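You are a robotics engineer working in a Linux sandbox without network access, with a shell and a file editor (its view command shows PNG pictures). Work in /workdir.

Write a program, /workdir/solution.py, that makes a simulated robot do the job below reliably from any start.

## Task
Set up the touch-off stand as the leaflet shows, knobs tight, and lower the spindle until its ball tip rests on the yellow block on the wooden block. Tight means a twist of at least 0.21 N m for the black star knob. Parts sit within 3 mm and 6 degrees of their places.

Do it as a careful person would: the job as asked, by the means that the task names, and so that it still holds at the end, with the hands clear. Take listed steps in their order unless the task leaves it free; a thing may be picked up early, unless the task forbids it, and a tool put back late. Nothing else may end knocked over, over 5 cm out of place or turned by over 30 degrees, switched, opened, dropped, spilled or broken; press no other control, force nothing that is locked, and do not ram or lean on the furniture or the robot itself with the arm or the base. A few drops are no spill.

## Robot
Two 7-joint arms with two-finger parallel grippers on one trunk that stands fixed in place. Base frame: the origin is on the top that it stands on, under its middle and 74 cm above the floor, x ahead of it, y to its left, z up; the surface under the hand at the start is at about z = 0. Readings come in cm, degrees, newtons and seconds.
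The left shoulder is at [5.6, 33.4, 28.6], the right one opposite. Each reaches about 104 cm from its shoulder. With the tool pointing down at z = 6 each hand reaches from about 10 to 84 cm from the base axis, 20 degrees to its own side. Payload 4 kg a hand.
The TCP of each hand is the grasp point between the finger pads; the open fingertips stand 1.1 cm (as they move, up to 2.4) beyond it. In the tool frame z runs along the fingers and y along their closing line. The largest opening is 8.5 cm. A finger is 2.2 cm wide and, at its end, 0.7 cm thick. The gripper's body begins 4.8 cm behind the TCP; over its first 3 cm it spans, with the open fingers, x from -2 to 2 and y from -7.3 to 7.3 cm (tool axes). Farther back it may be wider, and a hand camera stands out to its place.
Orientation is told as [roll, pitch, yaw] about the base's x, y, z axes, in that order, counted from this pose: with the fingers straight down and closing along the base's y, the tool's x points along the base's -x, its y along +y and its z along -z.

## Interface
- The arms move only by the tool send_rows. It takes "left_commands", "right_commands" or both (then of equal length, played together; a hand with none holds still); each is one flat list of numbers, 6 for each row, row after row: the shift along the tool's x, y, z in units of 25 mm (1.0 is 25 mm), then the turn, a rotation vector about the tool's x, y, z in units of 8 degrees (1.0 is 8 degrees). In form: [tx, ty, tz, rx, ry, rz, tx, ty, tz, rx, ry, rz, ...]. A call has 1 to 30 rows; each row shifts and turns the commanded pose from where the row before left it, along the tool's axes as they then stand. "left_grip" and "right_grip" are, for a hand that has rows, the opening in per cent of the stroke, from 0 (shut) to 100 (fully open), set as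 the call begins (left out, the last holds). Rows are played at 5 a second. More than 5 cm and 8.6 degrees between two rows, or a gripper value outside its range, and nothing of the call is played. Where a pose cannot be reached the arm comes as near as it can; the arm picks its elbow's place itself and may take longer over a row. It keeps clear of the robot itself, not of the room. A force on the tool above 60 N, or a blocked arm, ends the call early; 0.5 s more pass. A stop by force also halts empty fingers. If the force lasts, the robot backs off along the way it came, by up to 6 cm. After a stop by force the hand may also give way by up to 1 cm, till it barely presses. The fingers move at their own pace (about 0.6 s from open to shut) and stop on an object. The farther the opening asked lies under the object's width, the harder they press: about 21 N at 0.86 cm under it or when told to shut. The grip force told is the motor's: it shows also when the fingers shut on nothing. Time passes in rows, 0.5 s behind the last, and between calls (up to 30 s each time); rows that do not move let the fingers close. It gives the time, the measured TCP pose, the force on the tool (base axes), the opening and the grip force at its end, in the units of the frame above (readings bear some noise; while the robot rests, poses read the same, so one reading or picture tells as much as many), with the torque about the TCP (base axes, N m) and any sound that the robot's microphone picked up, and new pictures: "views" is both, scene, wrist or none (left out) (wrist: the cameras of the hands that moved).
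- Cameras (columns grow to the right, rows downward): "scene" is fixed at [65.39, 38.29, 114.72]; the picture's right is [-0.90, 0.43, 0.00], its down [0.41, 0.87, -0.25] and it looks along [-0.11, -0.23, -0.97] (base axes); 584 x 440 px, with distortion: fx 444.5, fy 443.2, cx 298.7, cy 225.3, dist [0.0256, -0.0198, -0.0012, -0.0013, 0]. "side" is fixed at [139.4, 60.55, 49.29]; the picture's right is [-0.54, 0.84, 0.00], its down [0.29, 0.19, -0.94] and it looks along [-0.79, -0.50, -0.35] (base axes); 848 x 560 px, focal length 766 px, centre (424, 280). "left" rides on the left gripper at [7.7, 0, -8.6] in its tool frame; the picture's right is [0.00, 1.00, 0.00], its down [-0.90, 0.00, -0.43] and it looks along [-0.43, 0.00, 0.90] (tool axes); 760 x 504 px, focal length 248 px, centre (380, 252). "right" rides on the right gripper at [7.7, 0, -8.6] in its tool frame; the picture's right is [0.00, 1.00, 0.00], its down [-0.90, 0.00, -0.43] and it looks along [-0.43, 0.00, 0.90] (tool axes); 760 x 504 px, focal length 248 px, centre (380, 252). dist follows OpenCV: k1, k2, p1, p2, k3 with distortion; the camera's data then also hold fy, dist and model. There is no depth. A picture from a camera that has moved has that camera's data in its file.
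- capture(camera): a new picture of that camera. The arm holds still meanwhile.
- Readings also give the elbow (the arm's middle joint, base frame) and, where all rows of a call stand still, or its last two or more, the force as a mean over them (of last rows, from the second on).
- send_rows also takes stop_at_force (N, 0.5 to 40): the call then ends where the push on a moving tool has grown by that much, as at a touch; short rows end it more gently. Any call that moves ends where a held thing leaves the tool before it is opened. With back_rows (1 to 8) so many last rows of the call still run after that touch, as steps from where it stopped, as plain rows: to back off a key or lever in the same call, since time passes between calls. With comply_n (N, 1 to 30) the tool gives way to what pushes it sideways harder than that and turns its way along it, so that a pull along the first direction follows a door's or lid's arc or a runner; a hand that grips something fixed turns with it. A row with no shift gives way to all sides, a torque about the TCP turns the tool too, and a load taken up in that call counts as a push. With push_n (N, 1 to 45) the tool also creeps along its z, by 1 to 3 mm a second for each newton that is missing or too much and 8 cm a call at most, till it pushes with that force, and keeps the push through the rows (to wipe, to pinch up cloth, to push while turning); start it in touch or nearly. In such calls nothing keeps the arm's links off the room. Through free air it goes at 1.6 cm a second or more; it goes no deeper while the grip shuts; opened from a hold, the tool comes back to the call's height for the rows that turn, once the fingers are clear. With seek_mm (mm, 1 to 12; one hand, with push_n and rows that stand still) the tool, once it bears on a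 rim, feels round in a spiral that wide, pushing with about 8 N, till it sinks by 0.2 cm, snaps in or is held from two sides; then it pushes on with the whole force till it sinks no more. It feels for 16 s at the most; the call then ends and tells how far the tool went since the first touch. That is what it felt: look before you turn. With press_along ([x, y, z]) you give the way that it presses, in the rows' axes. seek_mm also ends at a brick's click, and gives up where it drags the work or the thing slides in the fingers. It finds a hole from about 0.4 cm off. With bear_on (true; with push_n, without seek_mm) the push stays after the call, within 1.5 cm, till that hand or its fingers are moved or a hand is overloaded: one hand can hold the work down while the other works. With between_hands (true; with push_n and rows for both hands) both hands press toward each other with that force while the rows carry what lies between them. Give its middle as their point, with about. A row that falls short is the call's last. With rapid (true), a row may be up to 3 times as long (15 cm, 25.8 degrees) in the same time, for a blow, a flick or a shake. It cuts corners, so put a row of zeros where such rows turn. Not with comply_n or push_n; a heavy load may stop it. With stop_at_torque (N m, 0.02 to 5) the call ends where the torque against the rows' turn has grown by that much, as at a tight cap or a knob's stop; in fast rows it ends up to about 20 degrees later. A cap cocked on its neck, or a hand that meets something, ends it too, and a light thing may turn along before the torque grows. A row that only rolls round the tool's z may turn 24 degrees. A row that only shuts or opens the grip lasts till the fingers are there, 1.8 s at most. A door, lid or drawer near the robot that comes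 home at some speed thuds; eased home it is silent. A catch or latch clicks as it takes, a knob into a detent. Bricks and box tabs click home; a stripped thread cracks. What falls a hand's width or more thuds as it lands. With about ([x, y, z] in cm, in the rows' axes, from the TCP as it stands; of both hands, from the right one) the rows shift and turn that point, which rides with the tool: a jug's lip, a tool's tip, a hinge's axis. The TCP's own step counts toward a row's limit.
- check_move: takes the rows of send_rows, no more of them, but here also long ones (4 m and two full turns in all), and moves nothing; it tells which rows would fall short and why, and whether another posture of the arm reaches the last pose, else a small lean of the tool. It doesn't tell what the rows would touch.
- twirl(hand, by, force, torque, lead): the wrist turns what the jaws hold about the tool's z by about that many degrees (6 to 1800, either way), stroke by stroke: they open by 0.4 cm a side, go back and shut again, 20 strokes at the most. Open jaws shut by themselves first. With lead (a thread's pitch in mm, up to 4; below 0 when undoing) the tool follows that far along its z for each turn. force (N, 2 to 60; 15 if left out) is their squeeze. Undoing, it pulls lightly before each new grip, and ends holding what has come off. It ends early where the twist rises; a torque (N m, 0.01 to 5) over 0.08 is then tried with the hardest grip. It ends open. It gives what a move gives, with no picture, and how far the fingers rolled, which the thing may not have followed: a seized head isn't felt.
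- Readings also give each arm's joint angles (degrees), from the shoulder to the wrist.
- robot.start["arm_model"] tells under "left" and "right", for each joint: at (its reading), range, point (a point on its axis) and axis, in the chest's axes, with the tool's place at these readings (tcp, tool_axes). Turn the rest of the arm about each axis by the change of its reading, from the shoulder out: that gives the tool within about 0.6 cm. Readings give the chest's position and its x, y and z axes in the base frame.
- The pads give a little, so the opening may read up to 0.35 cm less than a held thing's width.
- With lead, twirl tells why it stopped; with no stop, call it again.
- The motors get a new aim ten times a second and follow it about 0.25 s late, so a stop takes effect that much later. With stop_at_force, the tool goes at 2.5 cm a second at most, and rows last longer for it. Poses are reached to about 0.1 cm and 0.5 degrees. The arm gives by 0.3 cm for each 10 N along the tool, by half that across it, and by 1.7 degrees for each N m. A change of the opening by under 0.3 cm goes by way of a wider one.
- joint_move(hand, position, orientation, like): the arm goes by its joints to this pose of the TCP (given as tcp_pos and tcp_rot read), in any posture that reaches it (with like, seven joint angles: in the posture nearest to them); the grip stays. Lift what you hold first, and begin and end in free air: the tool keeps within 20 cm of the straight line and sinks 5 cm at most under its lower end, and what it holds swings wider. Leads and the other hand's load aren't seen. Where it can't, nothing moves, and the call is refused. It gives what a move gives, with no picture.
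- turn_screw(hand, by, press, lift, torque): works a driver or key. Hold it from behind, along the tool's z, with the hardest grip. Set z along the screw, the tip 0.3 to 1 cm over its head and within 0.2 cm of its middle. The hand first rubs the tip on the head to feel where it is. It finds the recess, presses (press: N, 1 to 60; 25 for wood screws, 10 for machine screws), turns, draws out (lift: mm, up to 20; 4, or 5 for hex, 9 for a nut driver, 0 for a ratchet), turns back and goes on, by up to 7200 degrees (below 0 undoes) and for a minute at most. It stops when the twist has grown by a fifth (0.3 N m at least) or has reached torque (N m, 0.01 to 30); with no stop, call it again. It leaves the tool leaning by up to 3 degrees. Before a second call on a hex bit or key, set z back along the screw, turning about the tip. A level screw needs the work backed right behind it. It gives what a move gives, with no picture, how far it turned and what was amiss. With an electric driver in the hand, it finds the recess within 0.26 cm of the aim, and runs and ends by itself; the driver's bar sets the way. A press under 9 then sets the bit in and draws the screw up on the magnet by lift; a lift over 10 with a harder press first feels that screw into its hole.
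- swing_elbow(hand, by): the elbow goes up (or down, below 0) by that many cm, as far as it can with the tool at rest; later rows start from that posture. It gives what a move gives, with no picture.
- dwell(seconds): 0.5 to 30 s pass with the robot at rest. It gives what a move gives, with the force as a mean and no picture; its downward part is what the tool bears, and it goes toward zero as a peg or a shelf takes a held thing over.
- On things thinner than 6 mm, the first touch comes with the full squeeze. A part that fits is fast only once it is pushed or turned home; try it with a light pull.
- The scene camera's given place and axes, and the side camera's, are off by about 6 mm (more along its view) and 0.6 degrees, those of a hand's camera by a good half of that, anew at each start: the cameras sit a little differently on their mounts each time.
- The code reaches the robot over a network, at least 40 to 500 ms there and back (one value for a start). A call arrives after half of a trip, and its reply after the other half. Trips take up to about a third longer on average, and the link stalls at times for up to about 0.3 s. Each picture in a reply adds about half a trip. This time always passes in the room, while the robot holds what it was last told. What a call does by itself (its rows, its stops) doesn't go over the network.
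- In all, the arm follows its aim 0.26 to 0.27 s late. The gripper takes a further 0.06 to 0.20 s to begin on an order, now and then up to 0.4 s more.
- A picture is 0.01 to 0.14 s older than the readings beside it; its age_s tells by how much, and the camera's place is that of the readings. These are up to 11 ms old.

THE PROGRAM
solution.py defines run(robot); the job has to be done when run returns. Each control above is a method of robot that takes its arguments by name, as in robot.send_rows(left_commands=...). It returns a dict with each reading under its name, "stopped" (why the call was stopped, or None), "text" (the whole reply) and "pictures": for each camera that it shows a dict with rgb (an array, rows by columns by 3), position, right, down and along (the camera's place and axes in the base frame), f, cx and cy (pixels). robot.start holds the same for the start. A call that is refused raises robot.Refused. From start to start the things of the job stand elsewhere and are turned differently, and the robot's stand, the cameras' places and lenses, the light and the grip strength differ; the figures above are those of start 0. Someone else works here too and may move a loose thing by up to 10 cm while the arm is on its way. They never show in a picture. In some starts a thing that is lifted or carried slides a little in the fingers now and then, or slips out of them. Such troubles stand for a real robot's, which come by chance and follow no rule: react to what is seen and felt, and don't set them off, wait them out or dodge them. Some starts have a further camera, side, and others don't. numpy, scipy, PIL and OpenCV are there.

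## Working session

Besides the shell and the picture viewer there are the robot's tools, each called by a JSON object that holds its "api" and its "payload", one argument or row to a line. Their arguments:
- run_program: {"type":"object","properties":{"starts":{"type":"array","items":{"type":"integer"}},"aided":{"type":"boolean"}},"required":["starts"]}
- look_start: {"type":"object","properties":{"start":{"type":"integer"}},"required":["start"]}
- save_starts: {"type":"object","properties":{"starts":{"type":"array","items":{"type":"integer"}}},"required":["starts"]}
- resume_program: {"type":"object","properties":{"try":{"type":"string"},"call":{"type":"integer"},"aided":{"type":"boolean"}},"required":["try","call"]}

Start 0 reads:
clock: 0.0
left_tcp_pos: [40.1, 22.49, 34.62]
left_tcp_rot: [0.0, 0.0, 0.0]
left_contact_force: [0.2, 0.0, 0.0]
left_moment: [-0.02, 0.03, 0.03]
left_grip_width: 8.53
left_gripper_force: 0.1
left_joint angles: [-40.9, 27.5, -88.2, 90.9, 27.5, 88.3, 132.1]
left_elbow: [19.91, 46.01, 66.24]
right_tcp_pos: [36.63, -8.64, 40.12]
right_tcp_rot: [0.0, 0.0, 0.0]
right_contact_force: [0.2, 0.4, -1.0]
right_moment: [0.0, 0.01, 0.05]
right_grip_width: 8.53
right_gripper_force: 0.1
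right_joint angles: [33.6, 10.8, -6.0, 77.2, 1.1, 92.1, 140.5]
right_elbow: [12.9, -28.82, 69.74]
chest position: [-0.01, 0.01, 28.58]
chest axes: [[1.0, 0.0, 0.0], [0.0, 1.0, 0.0], [0.0, 0.0, 1.0]]
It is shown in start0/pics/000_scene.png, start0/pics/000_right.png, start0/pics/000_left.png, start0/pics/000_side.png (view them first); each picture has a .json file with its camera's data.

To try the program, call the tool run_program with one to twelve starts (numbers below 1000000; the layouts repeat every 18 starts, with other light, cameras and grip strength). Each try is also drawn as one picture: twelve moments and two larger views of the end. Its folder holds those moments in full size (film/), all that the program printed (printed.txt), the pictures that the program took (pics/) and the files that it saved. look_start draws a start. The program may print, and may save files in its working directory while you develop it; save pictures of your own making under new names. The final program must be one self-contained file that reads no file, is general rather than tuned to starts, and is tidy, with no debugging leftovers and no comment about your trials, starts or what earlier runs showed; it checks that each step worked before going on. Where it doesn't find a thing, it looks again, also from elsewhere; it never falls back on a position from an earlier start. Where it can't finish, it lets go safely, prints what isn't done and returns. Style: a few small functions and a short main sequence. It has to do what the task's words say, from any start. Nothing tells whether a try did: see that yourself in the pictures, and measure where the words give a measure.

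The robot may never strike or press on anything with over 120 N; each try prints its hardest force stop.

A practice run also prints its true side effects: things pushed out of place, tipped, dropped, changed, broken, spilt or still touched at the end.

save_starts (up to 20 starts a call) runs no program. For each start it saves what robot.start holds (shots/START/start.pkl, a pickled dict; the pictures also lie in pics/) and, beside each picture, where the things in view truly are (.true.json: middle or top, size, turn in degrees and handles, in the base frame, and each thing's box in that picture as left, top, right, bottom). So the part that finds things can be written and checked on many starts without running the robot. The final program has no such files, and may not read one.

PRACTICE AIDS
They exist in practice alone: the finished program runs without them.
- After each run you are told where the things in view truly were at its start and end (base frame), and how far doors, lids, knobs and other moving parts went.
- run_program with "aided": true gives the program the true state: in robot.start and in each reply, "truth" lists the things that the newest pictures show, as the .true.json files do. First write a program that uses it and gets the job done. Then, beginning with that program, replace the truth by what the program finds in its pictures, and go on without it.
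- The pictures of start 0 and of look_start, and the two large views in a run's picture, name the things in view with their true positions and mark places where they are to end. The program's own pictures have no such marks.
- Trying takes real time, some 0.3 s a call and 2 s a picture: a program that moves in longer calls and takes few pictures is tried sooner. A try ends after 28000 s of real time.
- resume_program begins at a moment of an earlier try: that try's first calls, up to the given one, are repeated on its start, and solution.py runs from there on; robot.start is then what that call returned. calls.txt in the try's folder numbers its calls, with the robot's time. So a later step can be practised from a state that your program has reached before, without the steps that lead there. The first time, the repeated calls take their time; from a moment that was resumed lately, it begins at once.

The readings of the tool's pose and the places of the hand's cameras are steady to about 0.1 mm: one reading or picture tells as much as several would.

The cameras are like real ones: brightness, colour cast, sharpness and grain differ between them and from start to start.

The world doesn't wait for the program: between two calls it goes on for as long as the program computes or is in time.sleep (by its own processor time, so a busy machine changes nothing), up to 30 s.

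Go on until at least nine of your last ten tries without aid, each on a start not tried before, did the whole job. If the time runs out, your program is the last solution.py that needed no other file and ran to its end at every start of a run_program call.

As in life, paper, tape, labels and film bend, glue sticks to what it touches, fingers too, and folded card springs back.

```bash
cd /workdir; ls -laR . | head -50; cat start0/pics/*.json
```

```text
.:
total 16
drwxr-xr-x  4 agent agent 4096 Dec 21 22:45 .
drwxr-xr-x 22 root  root  4096 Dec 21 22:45 ..
drwxr-xr-x  2 agent agent 4096 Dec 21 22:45 pics
drwxr-xr-x  3 agent agent 4096 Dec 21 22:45 start0

./pics:
total 8
drwxr-xr-x 2 agent agent 4096 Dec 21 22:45 .
drwxr-xr-x 4 agent agent 4096 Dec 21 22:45 ..

./start0:
total 12
drwxr-xr-x 3 agent agent 4096 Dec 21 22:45 .
drwxr-xr-x 4 agent agent 4096 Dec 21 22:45 ..
drwxr-xr-x 2 agent agent 4096 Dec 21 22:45 pics

./start0/pics:
total 1844
drwxr-xr-x 2 agent agent   4096 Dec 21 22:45 .
drwxr-xr-x 3 agent agent   4096 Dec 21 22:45 ..
-rw-r--r-- 1 agent agent    193 Jan  1  1970 000_left.json
-rw-r--r-- 1 agent agent 463194 Jan  1  1970 000_left.png
-rw-r--r-- 1 agent agent    194 Jan  1  1970 000_right.json
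-rw-r--r-- 1 agent agent 440537 Jan  1  1970 000_right.png
-rw-r--r-- 1 agent agent    275 Jan  1  1970 000_scene.json
-rw-r--r-- 1 agent agent 319567 Jan  1  1970 000_scene.png
-rw-r--r-- 1 agent agent    194 Jan  1  1970 000_side.json
-rw-r--r-- 1 agent agent 627923 Jan  1  1970 000_side.png
{"position": [32.3, 22.49, 43.28], "right": [-0.0005, 1.0, -0.0005], "down": [0.9022, 0.0006, 0.4312], "along": [0.4312, -0.0002, -0.9022], "f": 248.5, "cx": 380.0, "cy": 252.0, "age_s": 0.022}{"position": [28.87, -8.64, 48.83], "right": [-0.0003, 1.0, -0.0007], "down": [0.9022, 0.0006, 0.4312], "along": [0.4312, -0.0005, -0.9022], "f": 248.5, "cx": 380.0, "cy": 252.0, "age_s": 0.045}{"position": [65.39, 38.29, 114.72], "right": [-0.9043, 0.4268, 0.0], "down": [0.4128, 0.8745, -0.2546], "along": [-0.1087, -0.2302, -0.9671], "f": 444.5, "cx": 298.7, "cy": 225.3, "fy": 443.2, "dist": [0.0256, -0.0198, -0.0012, -0.0013, 0], "model": "radial", "age_s": 0.04}{"position": [139.4, 60.55, 49.29], "right": [-0.5387, 0.8425, 0.0], "down": [0.2935, 0.1877, -0.9373], "along": [-0.7897, -0.5049, -0.3484], "f": 766.1, "cx": 424.0, "cy": 280.0, "age_s": 0.05}
```

View /workdir/start0/pics/000_scene.png

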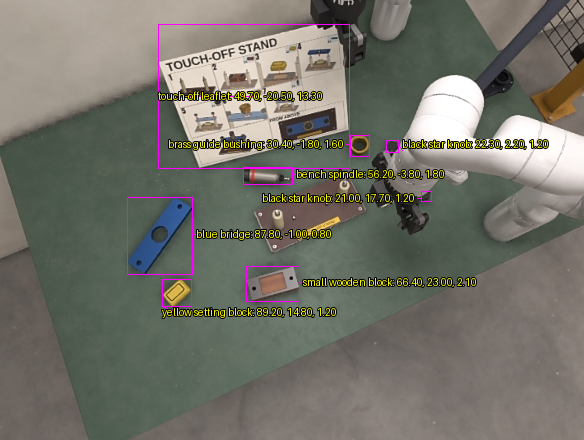

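View /workdir/start0/pics/000_right.png

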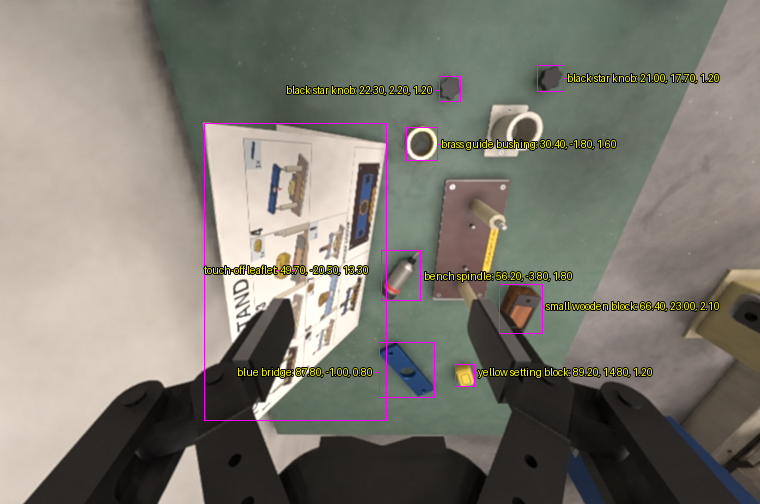

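View /workdir/start0/pics/000_left.png

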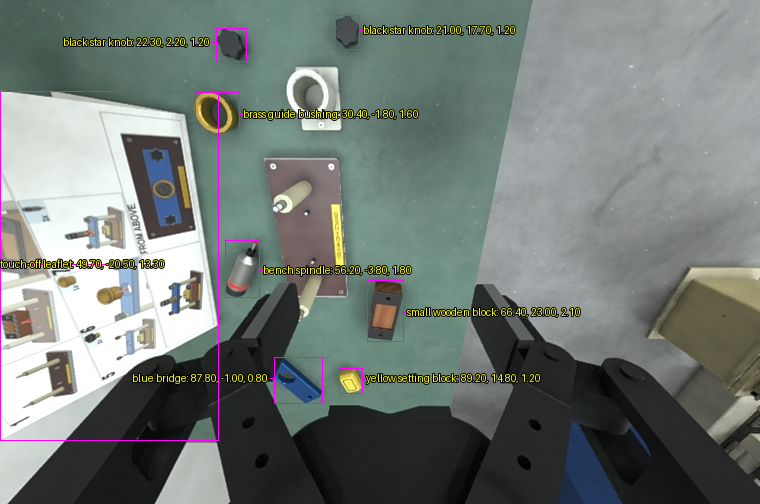

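View /workdir/start0/pics/000_side.png

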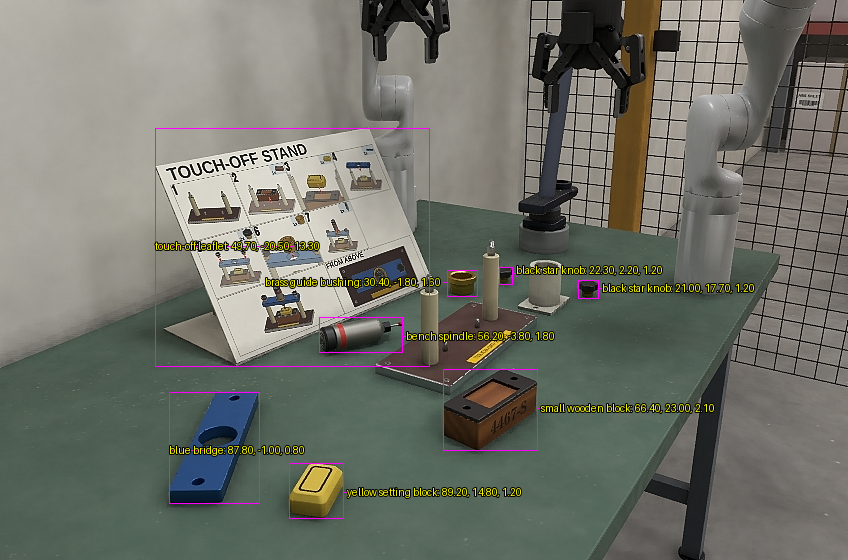

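{"api": "save_starts", "payload": {
  "starts": [0,1,2,3,4,5,6,7,8,9,10,11,12,13,14,15,16,17]
}}

```text
shots/0: start.pkl, pics/000_scene.true.json, pics/000_right.true.json, pics/000_left.true.json, pics/000_side.true.json
shots/1: start.pkl, pics/000_scene.true.json, pics/000_right.true.json, pics/000_left.true.json, pics/000_side.true.json
shots/2: start.pkl, pics/000_scene.true.json, pics/000_right.true.json, pics/000_left.true.json, pics/000_side.true.json
shots/3: start.pkl, pics/000_scene.true.json, pics/000_right.true.json, pics/000_left.true.json, pics/000_side.true.json
shots/4: start.pkl, pics/000_scene.true.json, pics/000_right.true.json, pics/000_left.true.json, pics/000_side.true.json
shots/5: start.pkl, pics/000_scene.true.json, pics/000_right.true.json, pics/000_left.true.json, pics/000_side.true.json
shots/6: start.pkl, pics/000_scene.true.json, pics/000_right.true.json, pics/000_left.true.json, pics/000_side.true.json
shots/7: start.pkl, pics/000_scene.true.json, pics/000_right.true.json, pics/000_left.true.json, pics/000_side.true.json
shots/8: start.pkl, pics/000_scene.true.json, pics/000_right.true.json, pics/000_left.true.json, pics/000_side.true.json
shots/9: start.pkl, pics/000_scene.true.json, pics/000_right.true.json, pics/000_left.true.json, pics/000_side.true.json
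shots/10: start.pkl, pics/000_scene.true.json, pics/000_right.true.json, pics/000_left.true.json, pics/000_side.true.json
shots/11: start.pkl, pics/000_scene.true.json, pics/000_right.true.json, pics/000_left.true.json, pics/000_side.true.json
shots/12: start.pkl, pics/000_scene.true.json, pics/000_right.true.json, pics/000_left.true.json, pics/000_side.true.json
shots/13: start.pkl, pics/000_scene.true.json, pics/000_right.true.json, pics/000_left.true.json, pics/000_side.true.json
shots/14: start.pkl, pics/000_scene.true.json, pics/000_right.true.json, pics/000_left.true.json, pics/000_side.true.json
shots/15: start.pkl, pics/000_scene.true.json, pics/000_right.true.json, pics/000_left.true.json, pics/000_side.true.json
shots/16: start.pkl, pics/000_scene.true.json, pics/000_right.true.json, pics/000_left.true.json, pics/000_side.true.json
shots/17: start.pkl, pics/000_scene.true.json, pics/000_right.true.json, pics/000_left.true.json, pics/000_side.true.json
```

```bash
cd /workdir; ls -R shots | head -60; nproc; free -g; python3 -c "import cv2, numpy, scipy; print(cv2.__version__, numpy.__version__, scipy.__version__)"; python3 --version; pip list 2>/dev/null
```

```text
shots:
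0
1
10
11
12
13
14
15
16
17
2
3
4
5
6
7
8
9

shots/0:
pics
start.pkl

shots/0/pics:
000_left.json
000_left.png
000_left.true.json
000_right.json
000_right.png
000_right.true.json
000_scene.json
000_scene.png
000_scene.true.json
000_side.json
000_side.png
000_side.true.json

shots/1:
pics
start.pkl

shots/1/pics:
000_left.json
000_left.png
000_left.true.json
000_right.json
000_right.png
000_right.true.json
000_scene.json
000_scene.png
000_scene.true.json
000_side.json
000_side.png
000_side.true.json

shots/10:
pics
start.pkl

2
               total        used        free      shared  buff/cache   available
Mem:               3           0           3           0           0           3
Swap:              0           0           0
4.12.0 2.3.5 1.16.1
Python 3.13.15
```

```bash
cd /workdir; cat shots/0/pics/000_scene.true.json; echo; python3 -c "
import pickle
s=pickle.load(open('shots/0/start.pkl','rb'))
for k,v in s.items():
    if k=='pictures':
        for c,p in v.items(): print(c,{a:(b.shape if a=='rgb' else b) for a,b in p.items()})
    else: print(k,repr(v))
"; python3 -c "
import importlib.metadata as m
print([d.name for d in m.distributions()])"
```

```text
{"time_s": 0.0, "things": [{"name": "small wooden block", "centre": [66.4, 23.0, 2.1], "size": [12.0, 5.4, 4.1], "yaw": -9.0, "tilt": 0, "foot_top_z": [0.0, 4.1], "box": [246, 266, 299, 301]}, {"name": "yellow setting block", "centre": [89.2, 14.8, 1.2], "size": [6.0, 4.0, 2.4], "yaw": 20.0, "tilt": 0, "foot_top_z": [0.0, 2.4], "box": [162, 279, 191, 306]}, {"name": "blue bridge", "centre": [87.8, -1.0, 0.8], "size": [20.6, 5.4, 1.6], "yaw": 34.0, "tilt": 0, "foot_top_z": [0.0, 1.6], "box": [127, 197, 192, 274]}, {"name": "brass guide bushing", "centre": [30.4, -1.8, 1.6], "size": [5.1, 5.1, 3.1], "yaw": 175.0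, "tilt": 0, "foot_top_z": [0.0, 3.1], "box": [350, 135, 369, 156]}, {"name": "bench spindle", "centre": [56.2, -3.8, 1.8], "size": [3.7, 3.7, 12.8], "yaw": -120.0, "tilt": 90, "foot_top_z": [-0.7, 4.3], "box": [243, 167, 292, 184]}, {"name": "black star knob", "centre": [22.3, 2.2, 1.2], "size": [3.2, 3.0, 2.4], "yaw": 134.0, "tilt": 0, "foot_top_z": [0.0, 2.4], "box": [386, 140, 398, 152]}, {"name": "black star knob", "centre": [21.0, 17.7, 1.2], "size": [3.2, 3.0, 2.4], "yaw": 110.0, "tilt": 0, "foot_top_z": [0.0, 2.4], "box": [421, 191, 431, 201]}, {"name": "touch-off leaflet", "centre": [49.7, -20.5, 13.3], "size": [42.0, 19.3, 26.5], "yaw": 171.0, "tilt": 0, "foot_top_z": [0.0, 26.5], "box": [158, 24, 349, 168]}]}
stopped None
text 'clock: 0.0\nleft_tcp_pos: [40.1, 22.49, 34.62]\nleft_tcp_rot: [0.0, 0.0, 0.0]\nleft_contact_force: [0.2, 0.0, 0.0]\nleft_moment: [-0.02, 0.03, 0.03]\nleft_grip_width: 8.53\nleft_gripper_force: 0.1\nleft_joint angles: [-40.9, 27.5, -88.2, 90.9, 27.5, 88.3, 132.1]\nleft_elbow: [19.91, 46.01, 66.24]\nright_tcp_pos: [36.63, -8.64, 40.12]\nright_tcp_rot: [0.0, 0.0, 0.0]\nright_contact_force: [0.2, 0.4, -1.0]\nright_moment: [0.0, 0.01, 0.05]\nright_grip_width: 8.53\nright_gripper_force: 0.1\nright_joint angles: [33.6, 10.8, -6.0, 77.2, 1.1, 92.1, 140.5]\nright_elbow: [12.9, -28.82, 69.74]\nchest position: [-0.01, 0.01, 28.58]\nchest axes: [[1.0, 0.0, 0.0], [0.0, 1.0, 0.0], [0.0, 0.0, 1.0]]'
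clock 0.0
left_tcp_pos [40.1, 22.49, 34.62]
left_tcp_rot [0.0, 0.0, 0.0]
left_contact_force [0.2, 0.0, 0.0]
left_moment [-0.02, 0.03, 0.03]
left_grip_width 8.53
left_gripper_force 0.1
left_joint angles [-40.9, 27.5, -88.2, 90.9, 27.5, 88.3, 132.1]
left_elbow [19.91, 46.01, 66.24]
right_tcp_pos [36.63, -8.64, 40.12]
right_tcp_rot [0.0, 0.0, 0.0]
right_contact_force [0.2, 0.4, -1.0]
right_moment [0.0, 0.01, 0.05]
right_grip_width 8.53
right_gripper_force 0.1
right_joint angles [33.6, 10.8, -6.0, 77.2, 1.1, 92.1, 140.5]
right_elbow [12.9, -28.82, 69.74]
chest position [-0.01, 0.01, 28.58]
chest axes [[1.0, 0.0, 0.0], [0.0, 1.0, 0.0], [0.0, 0.0, 1.0]]
scene {'position': array([ 65.39,  38.29, 114.72]), 'right': array([-0.9043,  0.4268,  0.    ]), 'down': array([ 0.4128,  0.8745, -0.2546]), 'along': array([-0.1087, -0.2302, -0.9671]), 'f': 444.5, 'cx': 298.7, 'cy': 225.3, 'fy': 443.2, 'dist': array([ 0.0256, -0.0198, -0.0012, -0.0013,  0.    ]), 'model': 'radial', 'age_s': 0.04, 'rgb': (440, 584, 3)}
right {'position': array([28.87, -8.64, 48.83]), 'right': array([-3.e-04,  1.e+00, -7.e-04]), 'down': array([9.022e-01, 6.000e-04, 4.312e-01]), 'along': array([ 4.312e-01, -5.000e-04, -9.022e-01]), 'f': 248.5, 'cx': 380.0, 'cy': 252.0, 'age_s': 0.045, 'rgb': (504, 760, 3)}
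left {'position': array([32.3 , 22.49, 43.28]), 'right': array([-5.e-04,  1.e+00, -5.e-04]), 'down': array([9.022e-01, 6.000e-04, 4.312e-01]), 'along': array([ 4.312e-01, -2.000e-04, -9.022e-01]), 'f': 248.5, 'cx': 380.0, 'cy': 252.0, 'age_s': 0.022, 'rgb': (504, 760, 3)}
side {'position': array([139.4 ,  60.55,  49.29]), 'right': array([-0.5387,  0.8425,  0.    ]), 'down': array([ 0.2935,  0.1877, -0.9373]), 'along': array([-0.7897, -0.5049, -0.3484]), 'f': 766.1, 'cx': 424.0, 'cy': 280.0, 'age_s': 0.05, 'rgb': (560, 848, 3)}
arm_model {'left': {'at': [-40.92, 27.48, -88.19, 90.94, 27.47, 88.33, 132.09], 'range': [[-175.0, 175.0], [-126.0, 126.0], [-175.0, 175.0], [2.0, 145.0], [-175.0, 175.0], [-117.0, 117.0], [-175.0, 175.0]], 'point': [[6.0, 33.0, -12.83], [5.65, 33.41, 0.0], [12.56, 40.25, 18.67], [19.49, 46.22, 37.63], [33.04, 30.37, 37.32], [40.12, 22.5, 37.01], [40.11, 22.49, 20.26]], 'axis': [[0.0, 0.0, -1.0], [-0.655, 0.7557, 0.0], [0.3486, 0.3022, 0.8872], [0.6494, 0.6046, -0.4611], [0.67, -0.7418, -0.0291], [0.7421, 0.6703, -0.0001], [-0.0001, -0.0001, -1.0]], 'slides': [False, False, False, False, False, False, False], 'tcp': [40.11, 22.49, 6.06], 'tool_axes': [[-1.0, 0.0, 0.0001], [0.0, 1.0, -0.0001], [-0.0001, -0.0001, -1.0]]}, 'right': {'at': [33.64, 10.79, -5.99, 77.22, 1.12, 92.05, 140.51], 'range': [[-175.0, 175.0], [-126.0, 126.0], [-175.0, 175.0], [2.0, 145.0], [-175.0, 175.0], [-117.0, 117.0], [-175.0, 175.0]], 'point': [[6.0, -33.0, -12.83], [6.3, -33.45, 0.0], [9.93, -31.8, 20.67], [12.8, -29.12, 41.35], [28.47, -15.39, 42.1], [36.63, -8.64, 42.48], [36.62, -8.63, 25.74]], 'axis': [[0.0, 0.0, 1.0], [-0.554, 0.8325, 0.0], [-0.1559, -0.1037, -0.9823], [-0.6363, 0.7712, 0.0195], [-0.7713, -0.6355, -0.0357], [-0.6359, 0.7718, -0.0001], [0.0001, 0.0001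, 1.0]], 'slides': [False, False, False, False, False, False, False], 'tcp': [36.62, -8.63, 11.53], 'tool_axes': [[-1.0, 0.0, 0.0001], [0.0, 1.0, -0.0001], [-0.0001, -0.0001, -1.0]]}}
['opencv-python-headless', 'PyOpenGL', 'scipy', 'pillow', 'fsspec', 'numpy', 'absl-py', 'glfw', 'mujoco', 'etils', 'typing_extensions', 'importlib_resources', 'zipp']
```

```bash
cd /workdir; mkdir -p tmp; python3 -c "
import pickle,cv2,numpy as np
ims=[]
for i in range(18):
    s=pickle.load(open(f'shots/{i}/start.pkl','rb'))
    p=s['pictures']
    print(i,list(p),p['scene']['position'],p['scene']['rgb'].shape,p['left']['rgb'].shape,p['left']['f'],p['right']['f'],s['left_tcp_pos'],s['right_tcp_pos'])
    im=p['scene']['rgb'][:,:,::-1].copy()
    im=cv2.resize(im,(584,440))
    cv2.putText(im,str(i),(5,30),0,1,(0,0,255),2)
    ims.append(im)
for k in range(2):
    cv2.imwrite(f'tmp/m{k}.png',np.vstack([np.hstack(ims[k*9+r*3:k*9+r*3+3]) for r in range(3)]))
"
```

```text
0 ['scene', 'right', 'left', 'side'] [ 65.39  38.29 114.72] (440, 584, 3) (504, 760, 3) 248.5 248.5 [40.1, 22.49, 34.62] [36.63, -8.64, 40.12]
1 ['scene', 'right', 'left', 'side'] [ 21.23  59.1  140.46] (440, 584, 3) (504, 760, 3) 248.5 248.5 [42.79, 33.53, 32.79] [45.16, -8.64, 32.47]
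2 ['scene', 'right', 'left', 'side'] [ 58.64  12.87 113.78] (440, 584, 3) (504, 760, 3) 248.5 248.5 [42.68, 33.59, 35.7] [36.57, -8.72, 34.83]
3 ['scene', 'right', 'left', 'side'] [ 84.52 -42.97 110.33] (440, 584, 3) (504, 760, 3) 248.5 248.5 [36.59, 8.74, 36.35] [37.25, -27.0, 33.37]
4 ['scene', 'right', 'left', 'side'] [ 95.59 -30.71 110.74] (440, 584, 3) (504, 760, 3) 248.5 248.5 [45.96, -1.47, 39.83] [41.99, -47.54, 31.64]
5 ['scene', 'right', 'left', 'side'] [ 83.54 -37.54 108.55] (440, 584, 3) (504, 760, 3) 248.5 248.5 [53.81, 7.55, 32.16] [33.66, -31.29, 41.09]
6 ['scene', 'right', 'left', 'side'] [ 47.55 -53.49 135.78] (440, 584, 3) (504, 760, 3) 248.5 248.5 [45.85, 3.53, 38.64] [35.39, -29.37, 36.56]
7 ['scene', 'right', 'left', 'side'] [ 80.33  41.24 113.91] (440, 584, 3) (504, 760, 3) 248.5 248.5 [46.76, 27.7, 33.12] [36.95, -7.06, 33.24]
8 ['scene', 'right', 'left', 'side'] [ 61.45 -50.16 102.56] (440, 584, 3) (504, 760, 3) 248.5 248.5 [35.61, 12.09, 37.04] [32.28, -19.29, 39.81]
9 ['scene', 'right', 'left', 'side'] [ -1.88  28.55 109.86] (440, 584, 3) (504, 760, 3) 248.5 248.5 [41.03, 35.65, 36.19] [37.54, 2.32, 33.35]
10 ['scene', 'right', 'left', 'side'] [ 61.65  34.86 117.77] (440, 584, 3) (504, 760, 3) 248.5 248.5 [37.09, 27.2, 34.16] [45.2, -8.42, 30.32]
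11 ['scene', 'right', 'left', 'side'] [-12.56  18.73 140.37] (440, 584, 3) (504, 760, 3) 248.5 248.5 [44.27, 12.49, 33.15] [47.0, -27.3, 34.37]
12 ['scene', 'right', 'left', 'side'] [ 62.41  16.69 122.32] (440, 584, 3) (504, 760, 3) 248.5 248.5 [50.42, 37.28, 30.8] [36.78, -7.92, 34.98]
13 ['scene', 'right', 'left', 'side'] [ -6.08  -7.71 112.3 ] (440, 584, 3) (504, 760, 3) 248.5 248.5 [42.7, 45.94, 32.88] [37.51, 2.91, 35.43]
14 ['scene', 'right', 'left', 'side'] [ -3.7    0.18 116.47] (440, 584, 3) (504, 760, 3) 248.5 248.5 [53.78, 7.76, 30.27] [32.76, -18.49, 40.14]
15 ['scene', 'right', 'left', 'side'] [ 14.53  25.08 115.68] (440, 584, 3) (504, 760, 3) 248.5 248.5 [42.79, 33.54, 31.11] [45.91, -2.53, 36.18]
16 ['scene', 'right', 'left', 'side'] [ 74.41 -42.98 113.46] (440, 584, 3) (504, 760, 3) 248.5 248.5 [44.97, 9.57, 31.72] [37.57, -26.55, 33.46]
17 ['scene', 'right', 'left', 'side'] [ 64.05  31.89 118.71] (440, 584, 3) (504, 760, 3) 248.5 248.5 [52.61, 38.78, 30.51] [36.18, -10.2, 34.58]
```

View /workdir/tmp/m0.png

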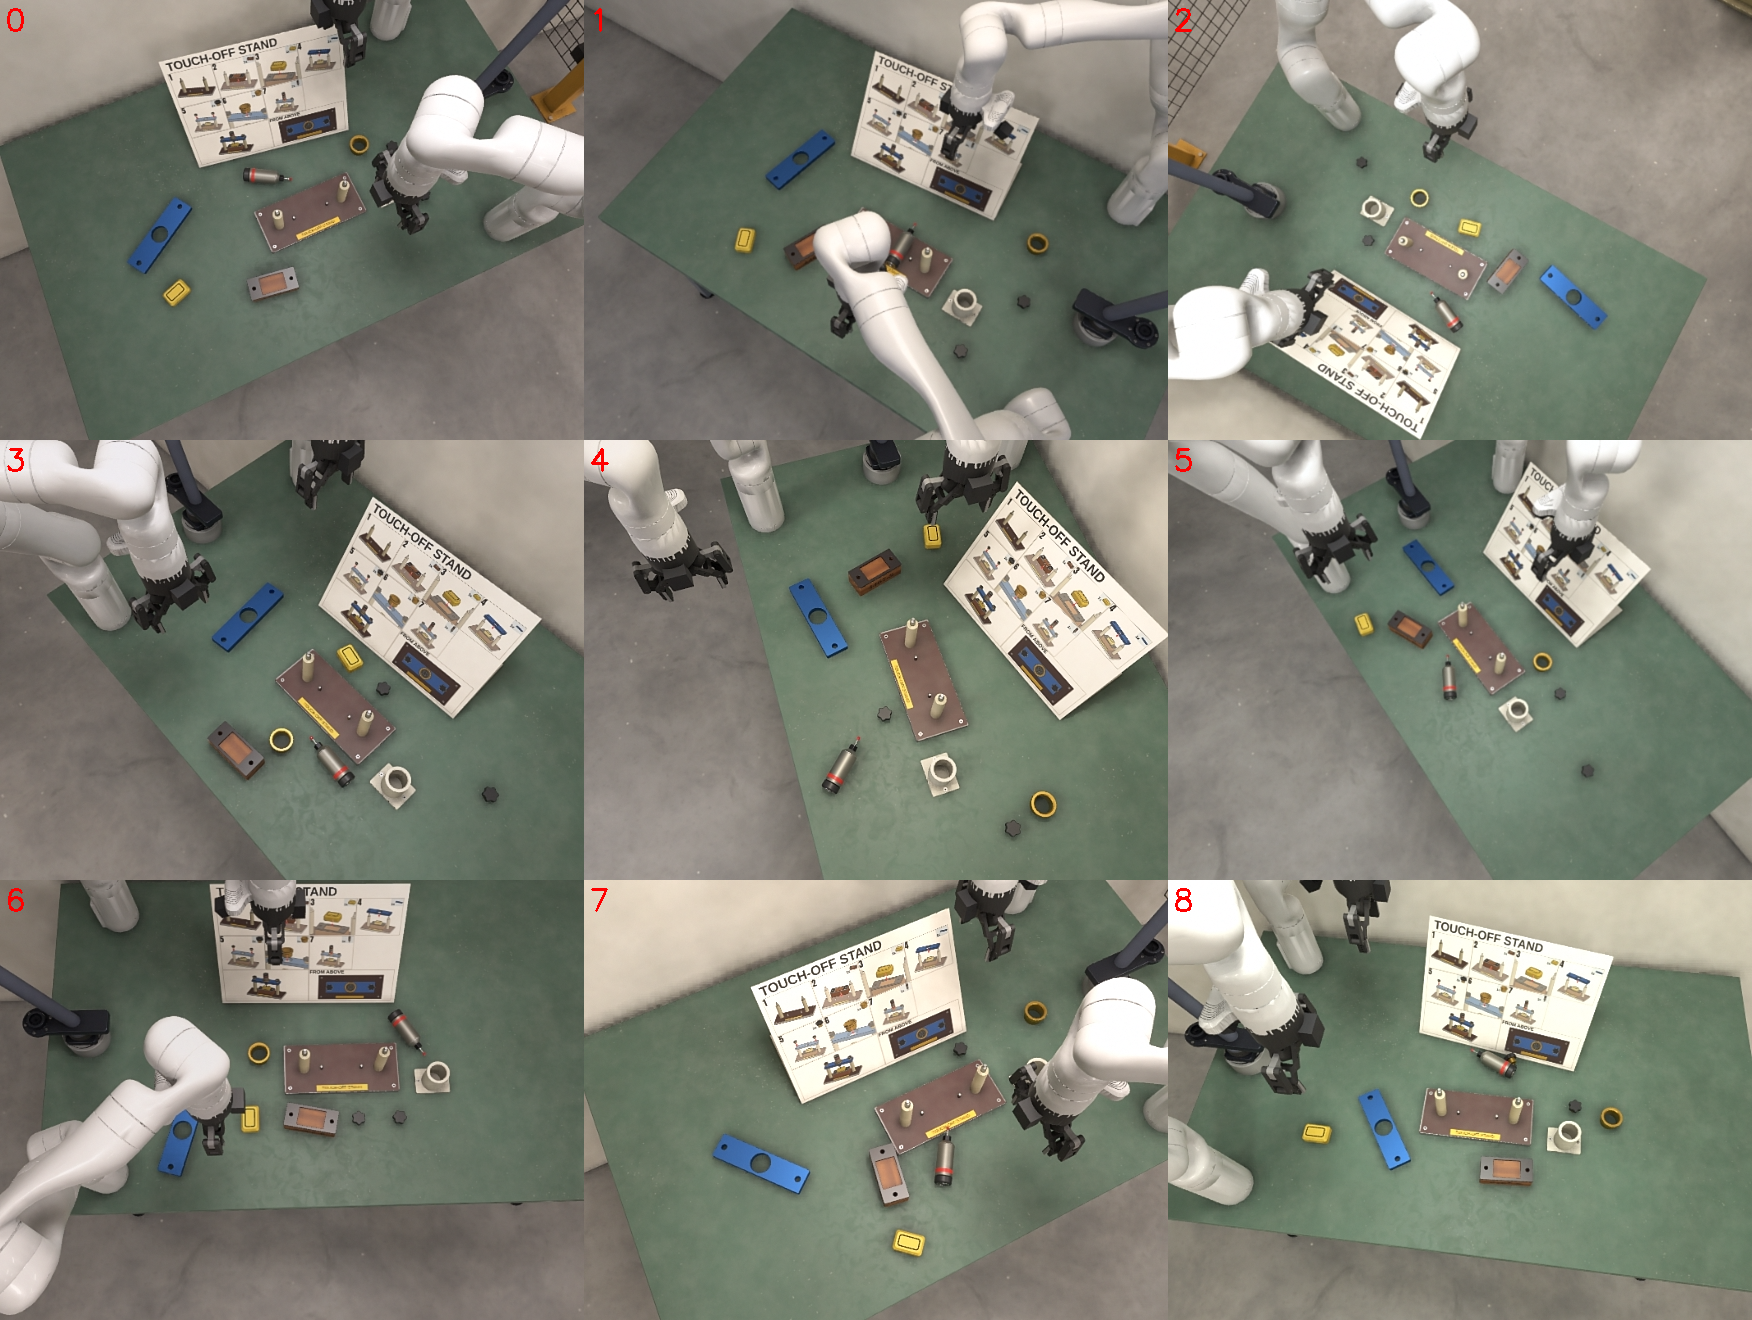

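View /workdir/tmp/m1.png

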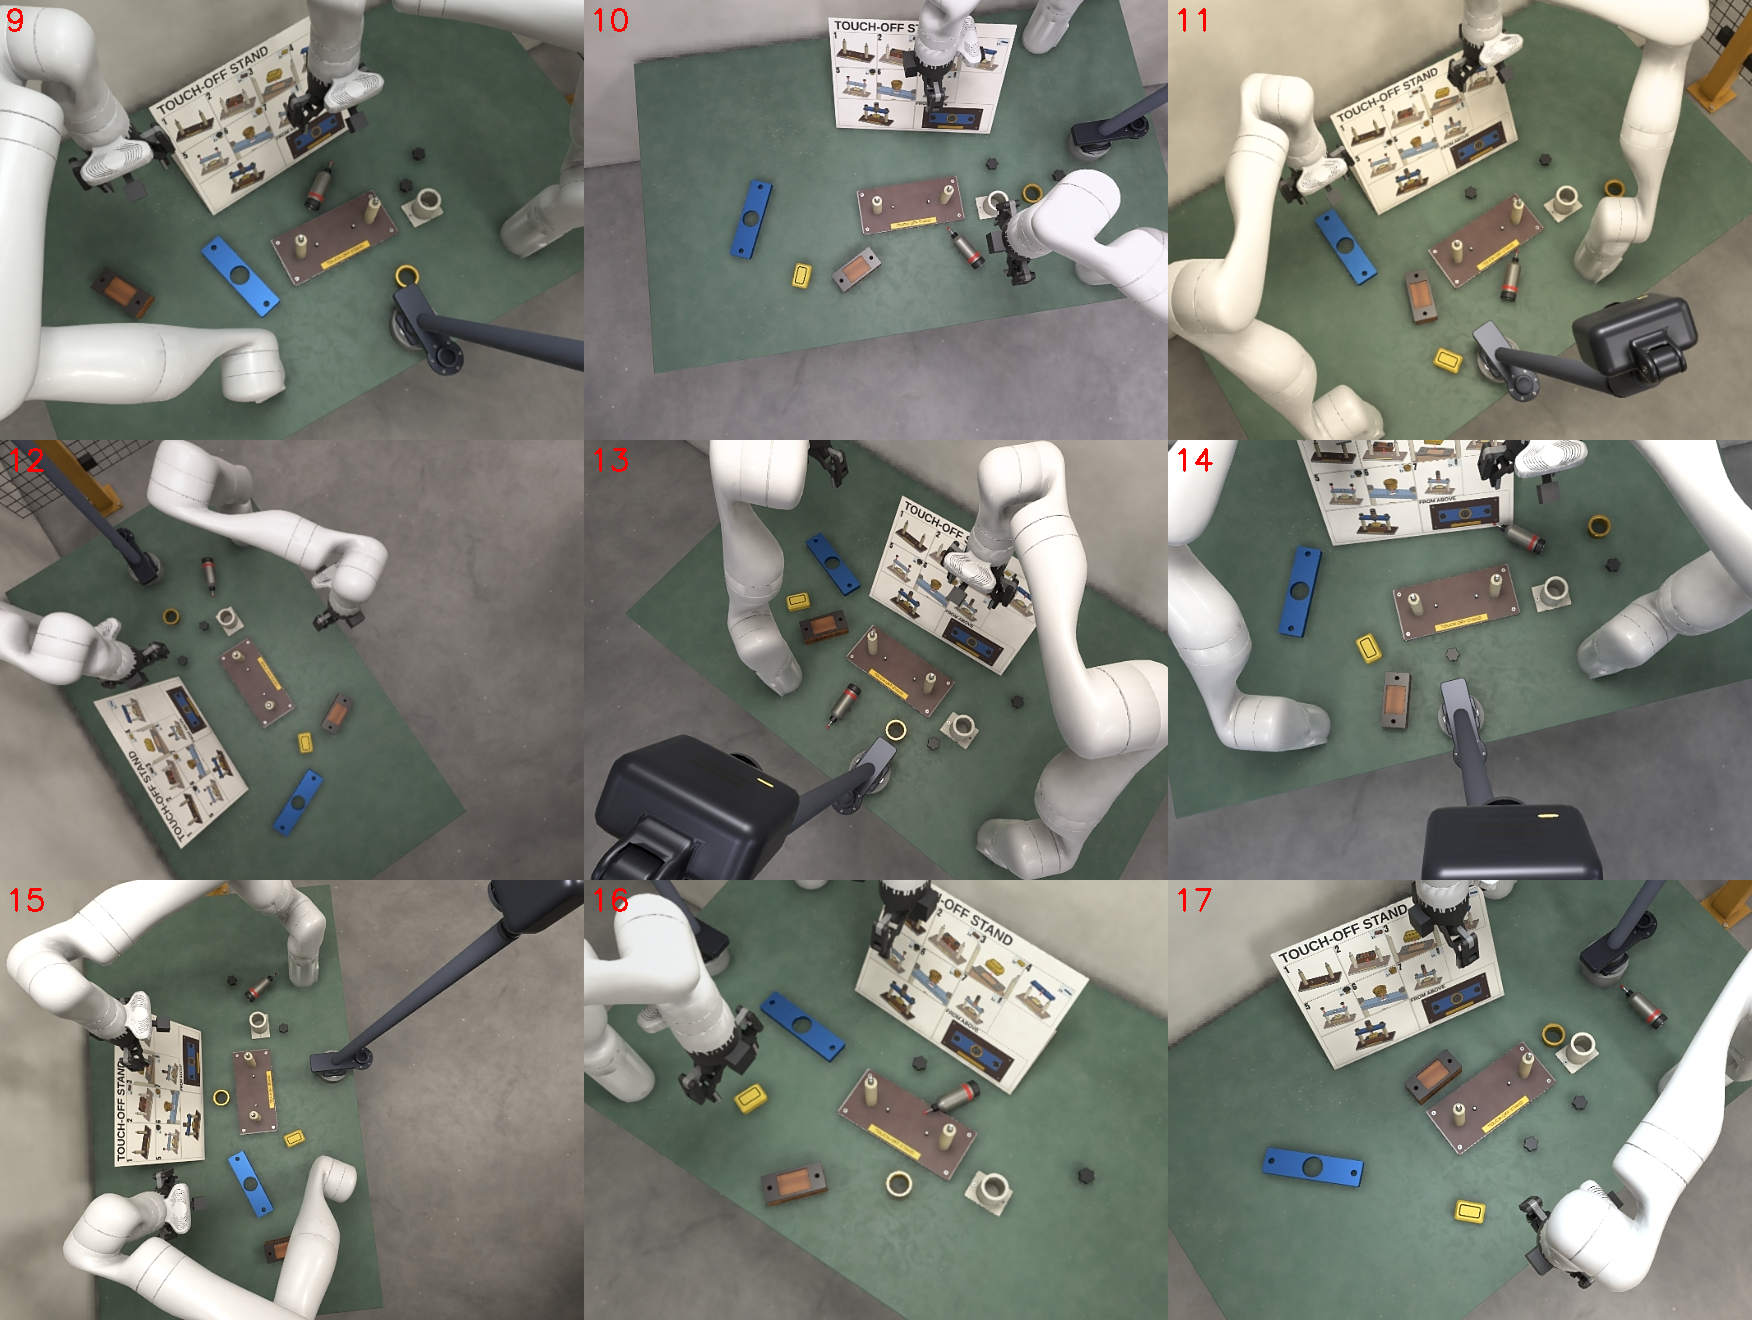

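```bash
cd /workdir; python3 -c "
import json,glob
for i in range(18):
    d={}
    for f in glob.glob(f'shots/{i}/pics/*.true.json'):
        for t in json.load(open(f))['things']:
            d[(t['name'],tuple(t['centre']))]=t
    print('---',i)
    for k in sorted(d):
        t=d[k]; print('  ',t['name'][:14].ljust(14),t['centre'],t['yaw'],t['tilt'],t['foot_top_z'],{a:b for a,b in t.items() if a not in ('name','centre','size','yaw','tilt','foot_top_z','box')} or '')
"
```

```text
--- 0
   bench spindle  [56.2, -3.8, 1.8] -120.0 90 [-0.7, 4.3] 
   black star kno [21.0, 17.7, 1.2] 110.0 0 [0.0, 2.4] 
   black star kno [22.3, 2.2, 1.2] 134.0 0 [0.0, 2.4] 
   blue bridge    [87.8, -1.0, 0.8] 34.0 0 [0.0, 1.6] 
   brass guide bu [30.4, -1.8, 1.6] 175.0 0 [0.0, 3.1] 
   small wooden b [66.4, 23.0, 2.1] -9.0 0 [0.0, 4.1] 
   touch-off leaf [49.7, -20.5, 13.3] 171.0 0 [0.0, 26.5] 
   yellow setting [89.2, 14.8, 1.2] 20.0 0 [0.0, 2.4] 
--- 1
   bench spindle  [48.8, 7.2, 3.2] 5.0 90 [1.0, 5.5] 
   black star kno [16.7, 4.3, 1.2] -66.0 0 [0.0, 2.4] 
   black star kno [23.6, 22.7, 1.2] 100.0 0 [0.0, 2.4] 
   blue bridge    [85.5, 0.1, 0.8] -102.0 0 [0.0, 1.6] 
   brass guide bu [20.7, -10.8, 1.6] -16.0 0 [0.0, 3.1] 
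   small wooden b [68.0, 20.1, 2.1] 66.0 0 [0.0, 4.1] 
   touch-off leaf [54.8, -19.5, 13.3] -175.0 0 [0.0, 26.5] 
   yellow setting [83.3, 27.1, 1.2] -65.0 0 [0.0, 2.4] 
--- 2
   bench spindle  [59.3, -2.0, 1.8] 66.0 90 [-0.3, 3.9] 
   black star kno [17.9, 23.0, 1.2] 118.0 0 [0.0, 2.4] 
   black star kno [30.9, 4.5, 1.2] 91.0 0 [0.0, 2.4] 
   blue bridge    [88.9, 18.7, 0.8] -14.0 0 [0.0, 1.6] 
   brass guide bu [37.7, 22.0, 1.6] -171.0 0 [0.0, 3.1] 
   small wooden b [69.3, 16.1, 2.1] 80.0 0 [0.0, 4.1] 
   touch-off leaf [47.0, -17.9, 13.3] 178.0 0 [0.0, 26.5] 
   yellow setting [54.1, 21.6, 1.2] -165.0 0 [0.0, 2.4] 
--- 3
   bench spindle  [68.5, -19.2, 1.8] 86.0 90 [-0.1, 3.7] 
   black star kno [65.0, 1.2, 1.2] -3.0 0 [0.0, 2.4] 
   black star kno [96.4, 0.3, 1.2] -19.0 0 [0.0, 2.4] 
   blue bridge    [29.3, -8.9, 0.8] 98.0 0 [0.0, 1.6] 
   brass guide bu [58.6, -24.1, 1.6] -4.0 0 [0.0, 3.1] 
   small wooden b [53.7, -32.7, 2.1] -176.0 0 [0.0, 4.1] 
   touch-off leaf [58.9, 16.6, 13.3] 2.0 0 [0.0, 26.5] 
   yellow setting [54.2, 1.3, 1.2] -14.0 0 [0.0, 2.4] 
--- 4
   bench spindle  [73.3, -31.7, 1.8] 44.0 90 [-0.5, 4.2] 
   black star kno [65.7, -20.3, 1.2] -151.0 0 [0.0, 2.4] 
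   black star kno [96.3, -2.9, 1.2] -145.0 0 [0.0, 2.4] 
   blue bridge    [38.0, -28.0, 0.8] 11.0 0 [0.0, 1.6] 
   brass guide bu [93.8, 4.6, 1.6] 70.0 0 [0.0, 3.1] 
   small wooden b [31.0, -11.7, 2.1] 106.0 0 [0.0, 4.1] 
   touch-off leaf [55.4, 19.1, 13.3] 17.0 0 [0.0, 26.5] 
   yellow setting [24.7, 5.5, 1.2] 166.0 0 [0.0, 2.4] 
--- 5
   bench spindle  [52.4, -22.1, 1.8] 60.0 90 [-0.7, 4.4] 
   black star kno [74.2, 0.2, 1.2] -159.0 0 [0.0, 2.4] 
   black star kno [94.2, -7.2, 1.2] -51.0 0 [0.0, 2.4] 
   blue bridge    [18.9, -7.2, 0.8] 2.0 0 [0.0, 1.6] 
   brass guide bu [64.2, 1.7, 1.6] -126.0 0 [0.0, 3.1] 
   small wooden b [34.3, -23.3, 2.1] -157.0 0 [0.0, 4.1] 
   touch-off leaf [44.4, 21.2, 13.3] 4.0 0 [0.0, 26.5] 
   yellow setting [24.6, -33.3, 1.2] -11.0 0 [0.0, 2.4] 
--- 6
   bench spindle  [76.7, -1.6, 1.8] -147.0 90 [-0.7, 4.3] 
   black star kno [63.5, -22.0, 1.2] -31.0 0 [0.0, 2.4] 
   black star kno [72.9, -22.1, 1.2] 172.0 0 [0.0, 2.4] 
   blue bridge    [22.9, -23.6, 0.8] -106.0 0 [0.0, 1.6] 
   brass guide bu [40.7, -5.8, 1.6] -32.0 0 [0.0, 3.1] 
   small wooden b [52.5, -22.2, 2.1] 168.0 0 [0.0, 4.1] 
   touch-off leaf [53.0, 17.4, 13.3] -1.0 0 [0.0, 26.5] 
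   yellow setting [38.4, -21.4, 1.2] -90.0 0 [0.0, 2.4] 
--- 7
   bench spindle  [54.6, 20.1, 1.8] 146.0 90 [-0.1, 3.7] 
   black star kno [16.0, 13.4, 1.2] 85.0 0 [0.0, 2.4] 
   black star kno [39.4, -0.5, 1.2] -14.0 0 [0.0, 2.4] 
   blue bridge    [90.6, 4.1, 0.8] 130.0 0 [0.0, 1.6] 
   brass guide bu [19.2, -0.8, 1.6] 118.0 0 [0.0, 3.1] 
   small wooden b [67.4, 18.6, 2.1] -100.0 0 [0.0, 4.1] 
   touch-off leaf [56.3, -14.2, 13.3] 180.0 0 [0.0, 26.5] 
   yellow setting [70.0, 32.9, 1.2] 139.0 0 [0.0, 2.4] 
--- 8
   bench spindle  [62.1, 6.0, 1.8] 65.0 90 [-0.7, 4.3] 
   black star kno [67.0, 7.2, 1.5] -152.0 91 [-0.6, 3.7] 
   black star kno [83.7, -4.2, 1.2] 34.0 0 [0.0, 2.4] 
   blue bridge    [37.8, -15.3, 0.8] 123.0 0 [0.0, 1.6] 
   brass guide bu [92.3, -6.5, 1.6] 163.0 0 [0.0, 3.1] 
   small wooden b [68.1, -22.8, 2.1] 4.0 0 [0.0, 4.1] 
   touch-off leaf [64.2, 19.1, 13.3] -9.0 0 [0.0, 26.5] 
   yellow setting [22.2, -18.6, 1.2] -1.0 0 [0.0, 2.4] 
--- 9
   bench spindle  [38.2, 1.6, 1.8] -141.0 90 [-0.1, 3.7] 
   black star kno [28.6, -15.9, 1.2] -147.0 0 [0.0, 2.4] 
   black star kno [34.2, -22.9, 1.2] -142.0 0 [0.0, 2.4] 
   blue bridge    [27.4, 28.1, 0.8] -164.0 0 [0.0, 1.6] 
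   brass guide bu [9.7, -4.2, 1.6] -166.0 0 [0.0, 3.1] 
   small wooden b [35.5, 52.1, 2.1] -149.0 0 [0.0, 4.1] 
   touch-off leaf [55.7, 7.8, 13.3] -82.0 0 [0.0, 26.5] 
   yellow setting [16.3, 43.1, 1.2] -134.0 0 [0.0, 2.4] 
--- 10
   bench spindle  [38.2, 22.5, 1.8] -149.0 90 [-0.8, 4.4] 
   black star kno [9.8, 7.8, 1.2] 106.0 0 [0.0, 2.4] 
   black star kno [26.6, 1.9, 1.2] -68.0 0 [0.0, 2.4] 
   blue bridge    [91.9, 6.7, 0.8] 68.0 0 [0.0, 1.6] 
   brass guide bu [18.1, 11.7, 1.6] -120.0 0 [0.0, 3.1] 
   small wooden b [66.4, 24.3, 2.1] 29.0 0 [0.0, 4.1] 
   touch-off leaf [43.9, -20.6, 13.3] 169.0 0 [0.0, 26.5] 
   yellow setting [80.6, 23.5, 1.2] -111.0 0 [0.0, 2.4] 
--- 11
   bench spindle  [14.5, -14.7, 1.8] -135.0 90 [-0.4, 4.0] 
   black star kno [34.5, -40.4, 1.2] 173.0 0 [0.0, 2.4] 
   black star kno [37.9, -19.0, 1.2] -31.0 0 [0.0, 2.4] 
   blue bridge    [44.1, 14.3, 0.8] 0.0 0 [0.0, 1.6] 
   brass guide bu [17.5, -49.2, 1.6] -18.0 0 [0.0, 3.1] 
   small wooden b [22.5, 6.3, 2.1] 159.0 0 [0.0, 4.1] 
   touch-off leaf [54.8, -18.3, 13.3] -94.0 0 [0.0, 26.5] 
   yellow setting [6.7, 9.6, 1.2] 32.0 0 [0.0, 2.4] 
--- 12
   bench spindle  [13.3, 15.6, 1.8] -113.0 90 [-0.2, 3.9] 
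   black star kno [25.6, 5.4, 1.2] -99.0 0 [0.0, 2.4] 
   black star kno [31.4, -6.2, 1.2] 36.0 0 [0.0, 2.4] 
   blue bridge    [88.4, 0.0, 0.8] -67.0 0 [0.0, 1.6] 
   brass guide bu [17.6, -1.6, 1.6] -17.0 0 [0.0, 3.1] 
   small wooden b [72.5, 25.2, 2.1] 117.0 0 [0.0, 4.1] 
   touch-off leaf [55.5, -20.1, 13.3] 179.0 0 [0.0, 26.5] 
   yellow setting [74.6, 11.9, 1.2] -25.0 0 [0.0, 2.4] 
--- 13
   bench spindle  [8.4, 15.6, 1.8] 93.0 90 [-0.8, 4.5] 
   black star kno [15.0, -8.2, 1.2] -32.0 0 [0.0, 2.4] 
   black star kno [36.7, -19.2, 1.2] 104.0 0 [0.0, 2.4] 
   blue bridge    [39.5, 44.2, 0.8] 72.0 0 [0.0, 1.6] 
   brass guide bu [11.9, 1.1, 1.6] 145.0 0 [0.0, 3.1] 
   small wooden b [22.6, 33.1, 2.1] -35.0 0 [0.0, 4.1] 
   touch-off leaf [48.8, 9.5, 13.3] -87.0 0 [0.0, 26.5] 
   yellow setting [24.5, 44.1, 1.2] 141.0 0 [0.0, 2.4] 
--- 14
   bench spindle  [37.3, -22.4, 1.8] 138.0 90 [-0.4, 4.1] 
   black star kno [13.8, -1.4, 1.2] 141.0 0 [0.0, 2.4] 
   black star kno [25.3, -41.7, 1.2] 144.0 0 [0.0, 2.4] 
   blue bridge    [36.2, 28.8, 0.8] -24.0 0 [0.0, 1.6] 
   brass guide bu [34.7, -40.8, 1.6] -125.0 0 [0.0, 3.1] 
   small wooden b [6.8, 13.0, 2.1] 163.0 0 [0.0, 4.1] 
   touch-off leaf [52.5, -2.4, 13.3] -96.0 0 [0.0, 26.5] 
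   yellow setting [19.6, 16.5, 1.2] 14.0 0 [0.0, 2.4] 
--- 15
   bench spindle  [19.9, -29.9, 1.8] 128.0 90 [-0.8, 4.4] 
   black star kno [14.3, -14.6, 1.2] 150.0 0 [0.0, 2.4] 
   black star kno [29.5, -32.7, 1.2] -173.0 0 [0.0, 2.4] 
   blue bridge    [29.6, 34.0, 0.8] 112.0 0 [0.0, 1.6] 
   brass guide bu [36.1, 6.2, 1.6] 81.0 0 [0.0, 3.1] 
   small wooden b [20.7, 54.0, 2.1] 7.0 0 [0.0, 4.1] 
   touch-off leaf [51.9, 3.7, 13.3] -93.0 0 [0.0, 26.5] 
   yellow setting [14.6, 21.4, 1.2] -162.0 0 [0.0, 2.4] 
--- 16
   bench spindle  [65.1, -0.6, 2.1] 151.0 92 [0.0, 4.2] 
   black star kno [55.3, 3.2, 1.2] -72.0 0 [0.0, 2.4] 
   black star kno [96.2, 0.3, 1.2] 120.0 0 [0.0, 2.4] 
   blue bridge    [28.7, -2.8, 0.8] 174.0 0 [0.0, 1.6] 
   brass guide bu [65.6, -21.6, 1.6] 99.0 0 [0.0, 3.1] 
   small wooden b [48.2, -32.6, 2.1] -132.0 0 [0.0, 4.1] 
   touch-off leaf [54.9, 19.2, 13.3] -5.0 0 [0.0, 26.5] 
   yellow setting [29.6, -22.7, 1.2] -111.0 0 [0.0, 2.4] 
--- 17
   bench spindle  [-0.1, 12.9, 1.8] -175.0 90 [-0.1, 3.7] 
   black star kno [25.8, 22.1, 1.2] -156.0 0 [0.0, 2.4] 
   black star kno [39.8, 22.8, 1.2] -137.0 0 [0.0, 2.4] 
   blue bridge    [79.4, -1.1, 0.8] 134.0 0 [0.0, 1.6] 
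   brass guide bu [20.6, 6.7, 1.6] -119.0 0 [0.0, 3.1] 
   small wooden b [47.5, -1.6, 2.1] 3.0 0 [0.0, 4.1] 
   touch-off leaf [41.2, -21.7, 13.3] 168.0 0 [0.0, 26.5] 
   yellow setting [58.7, 26.2, 1.2] -47.0 0 [0.0, 2.4] 
```

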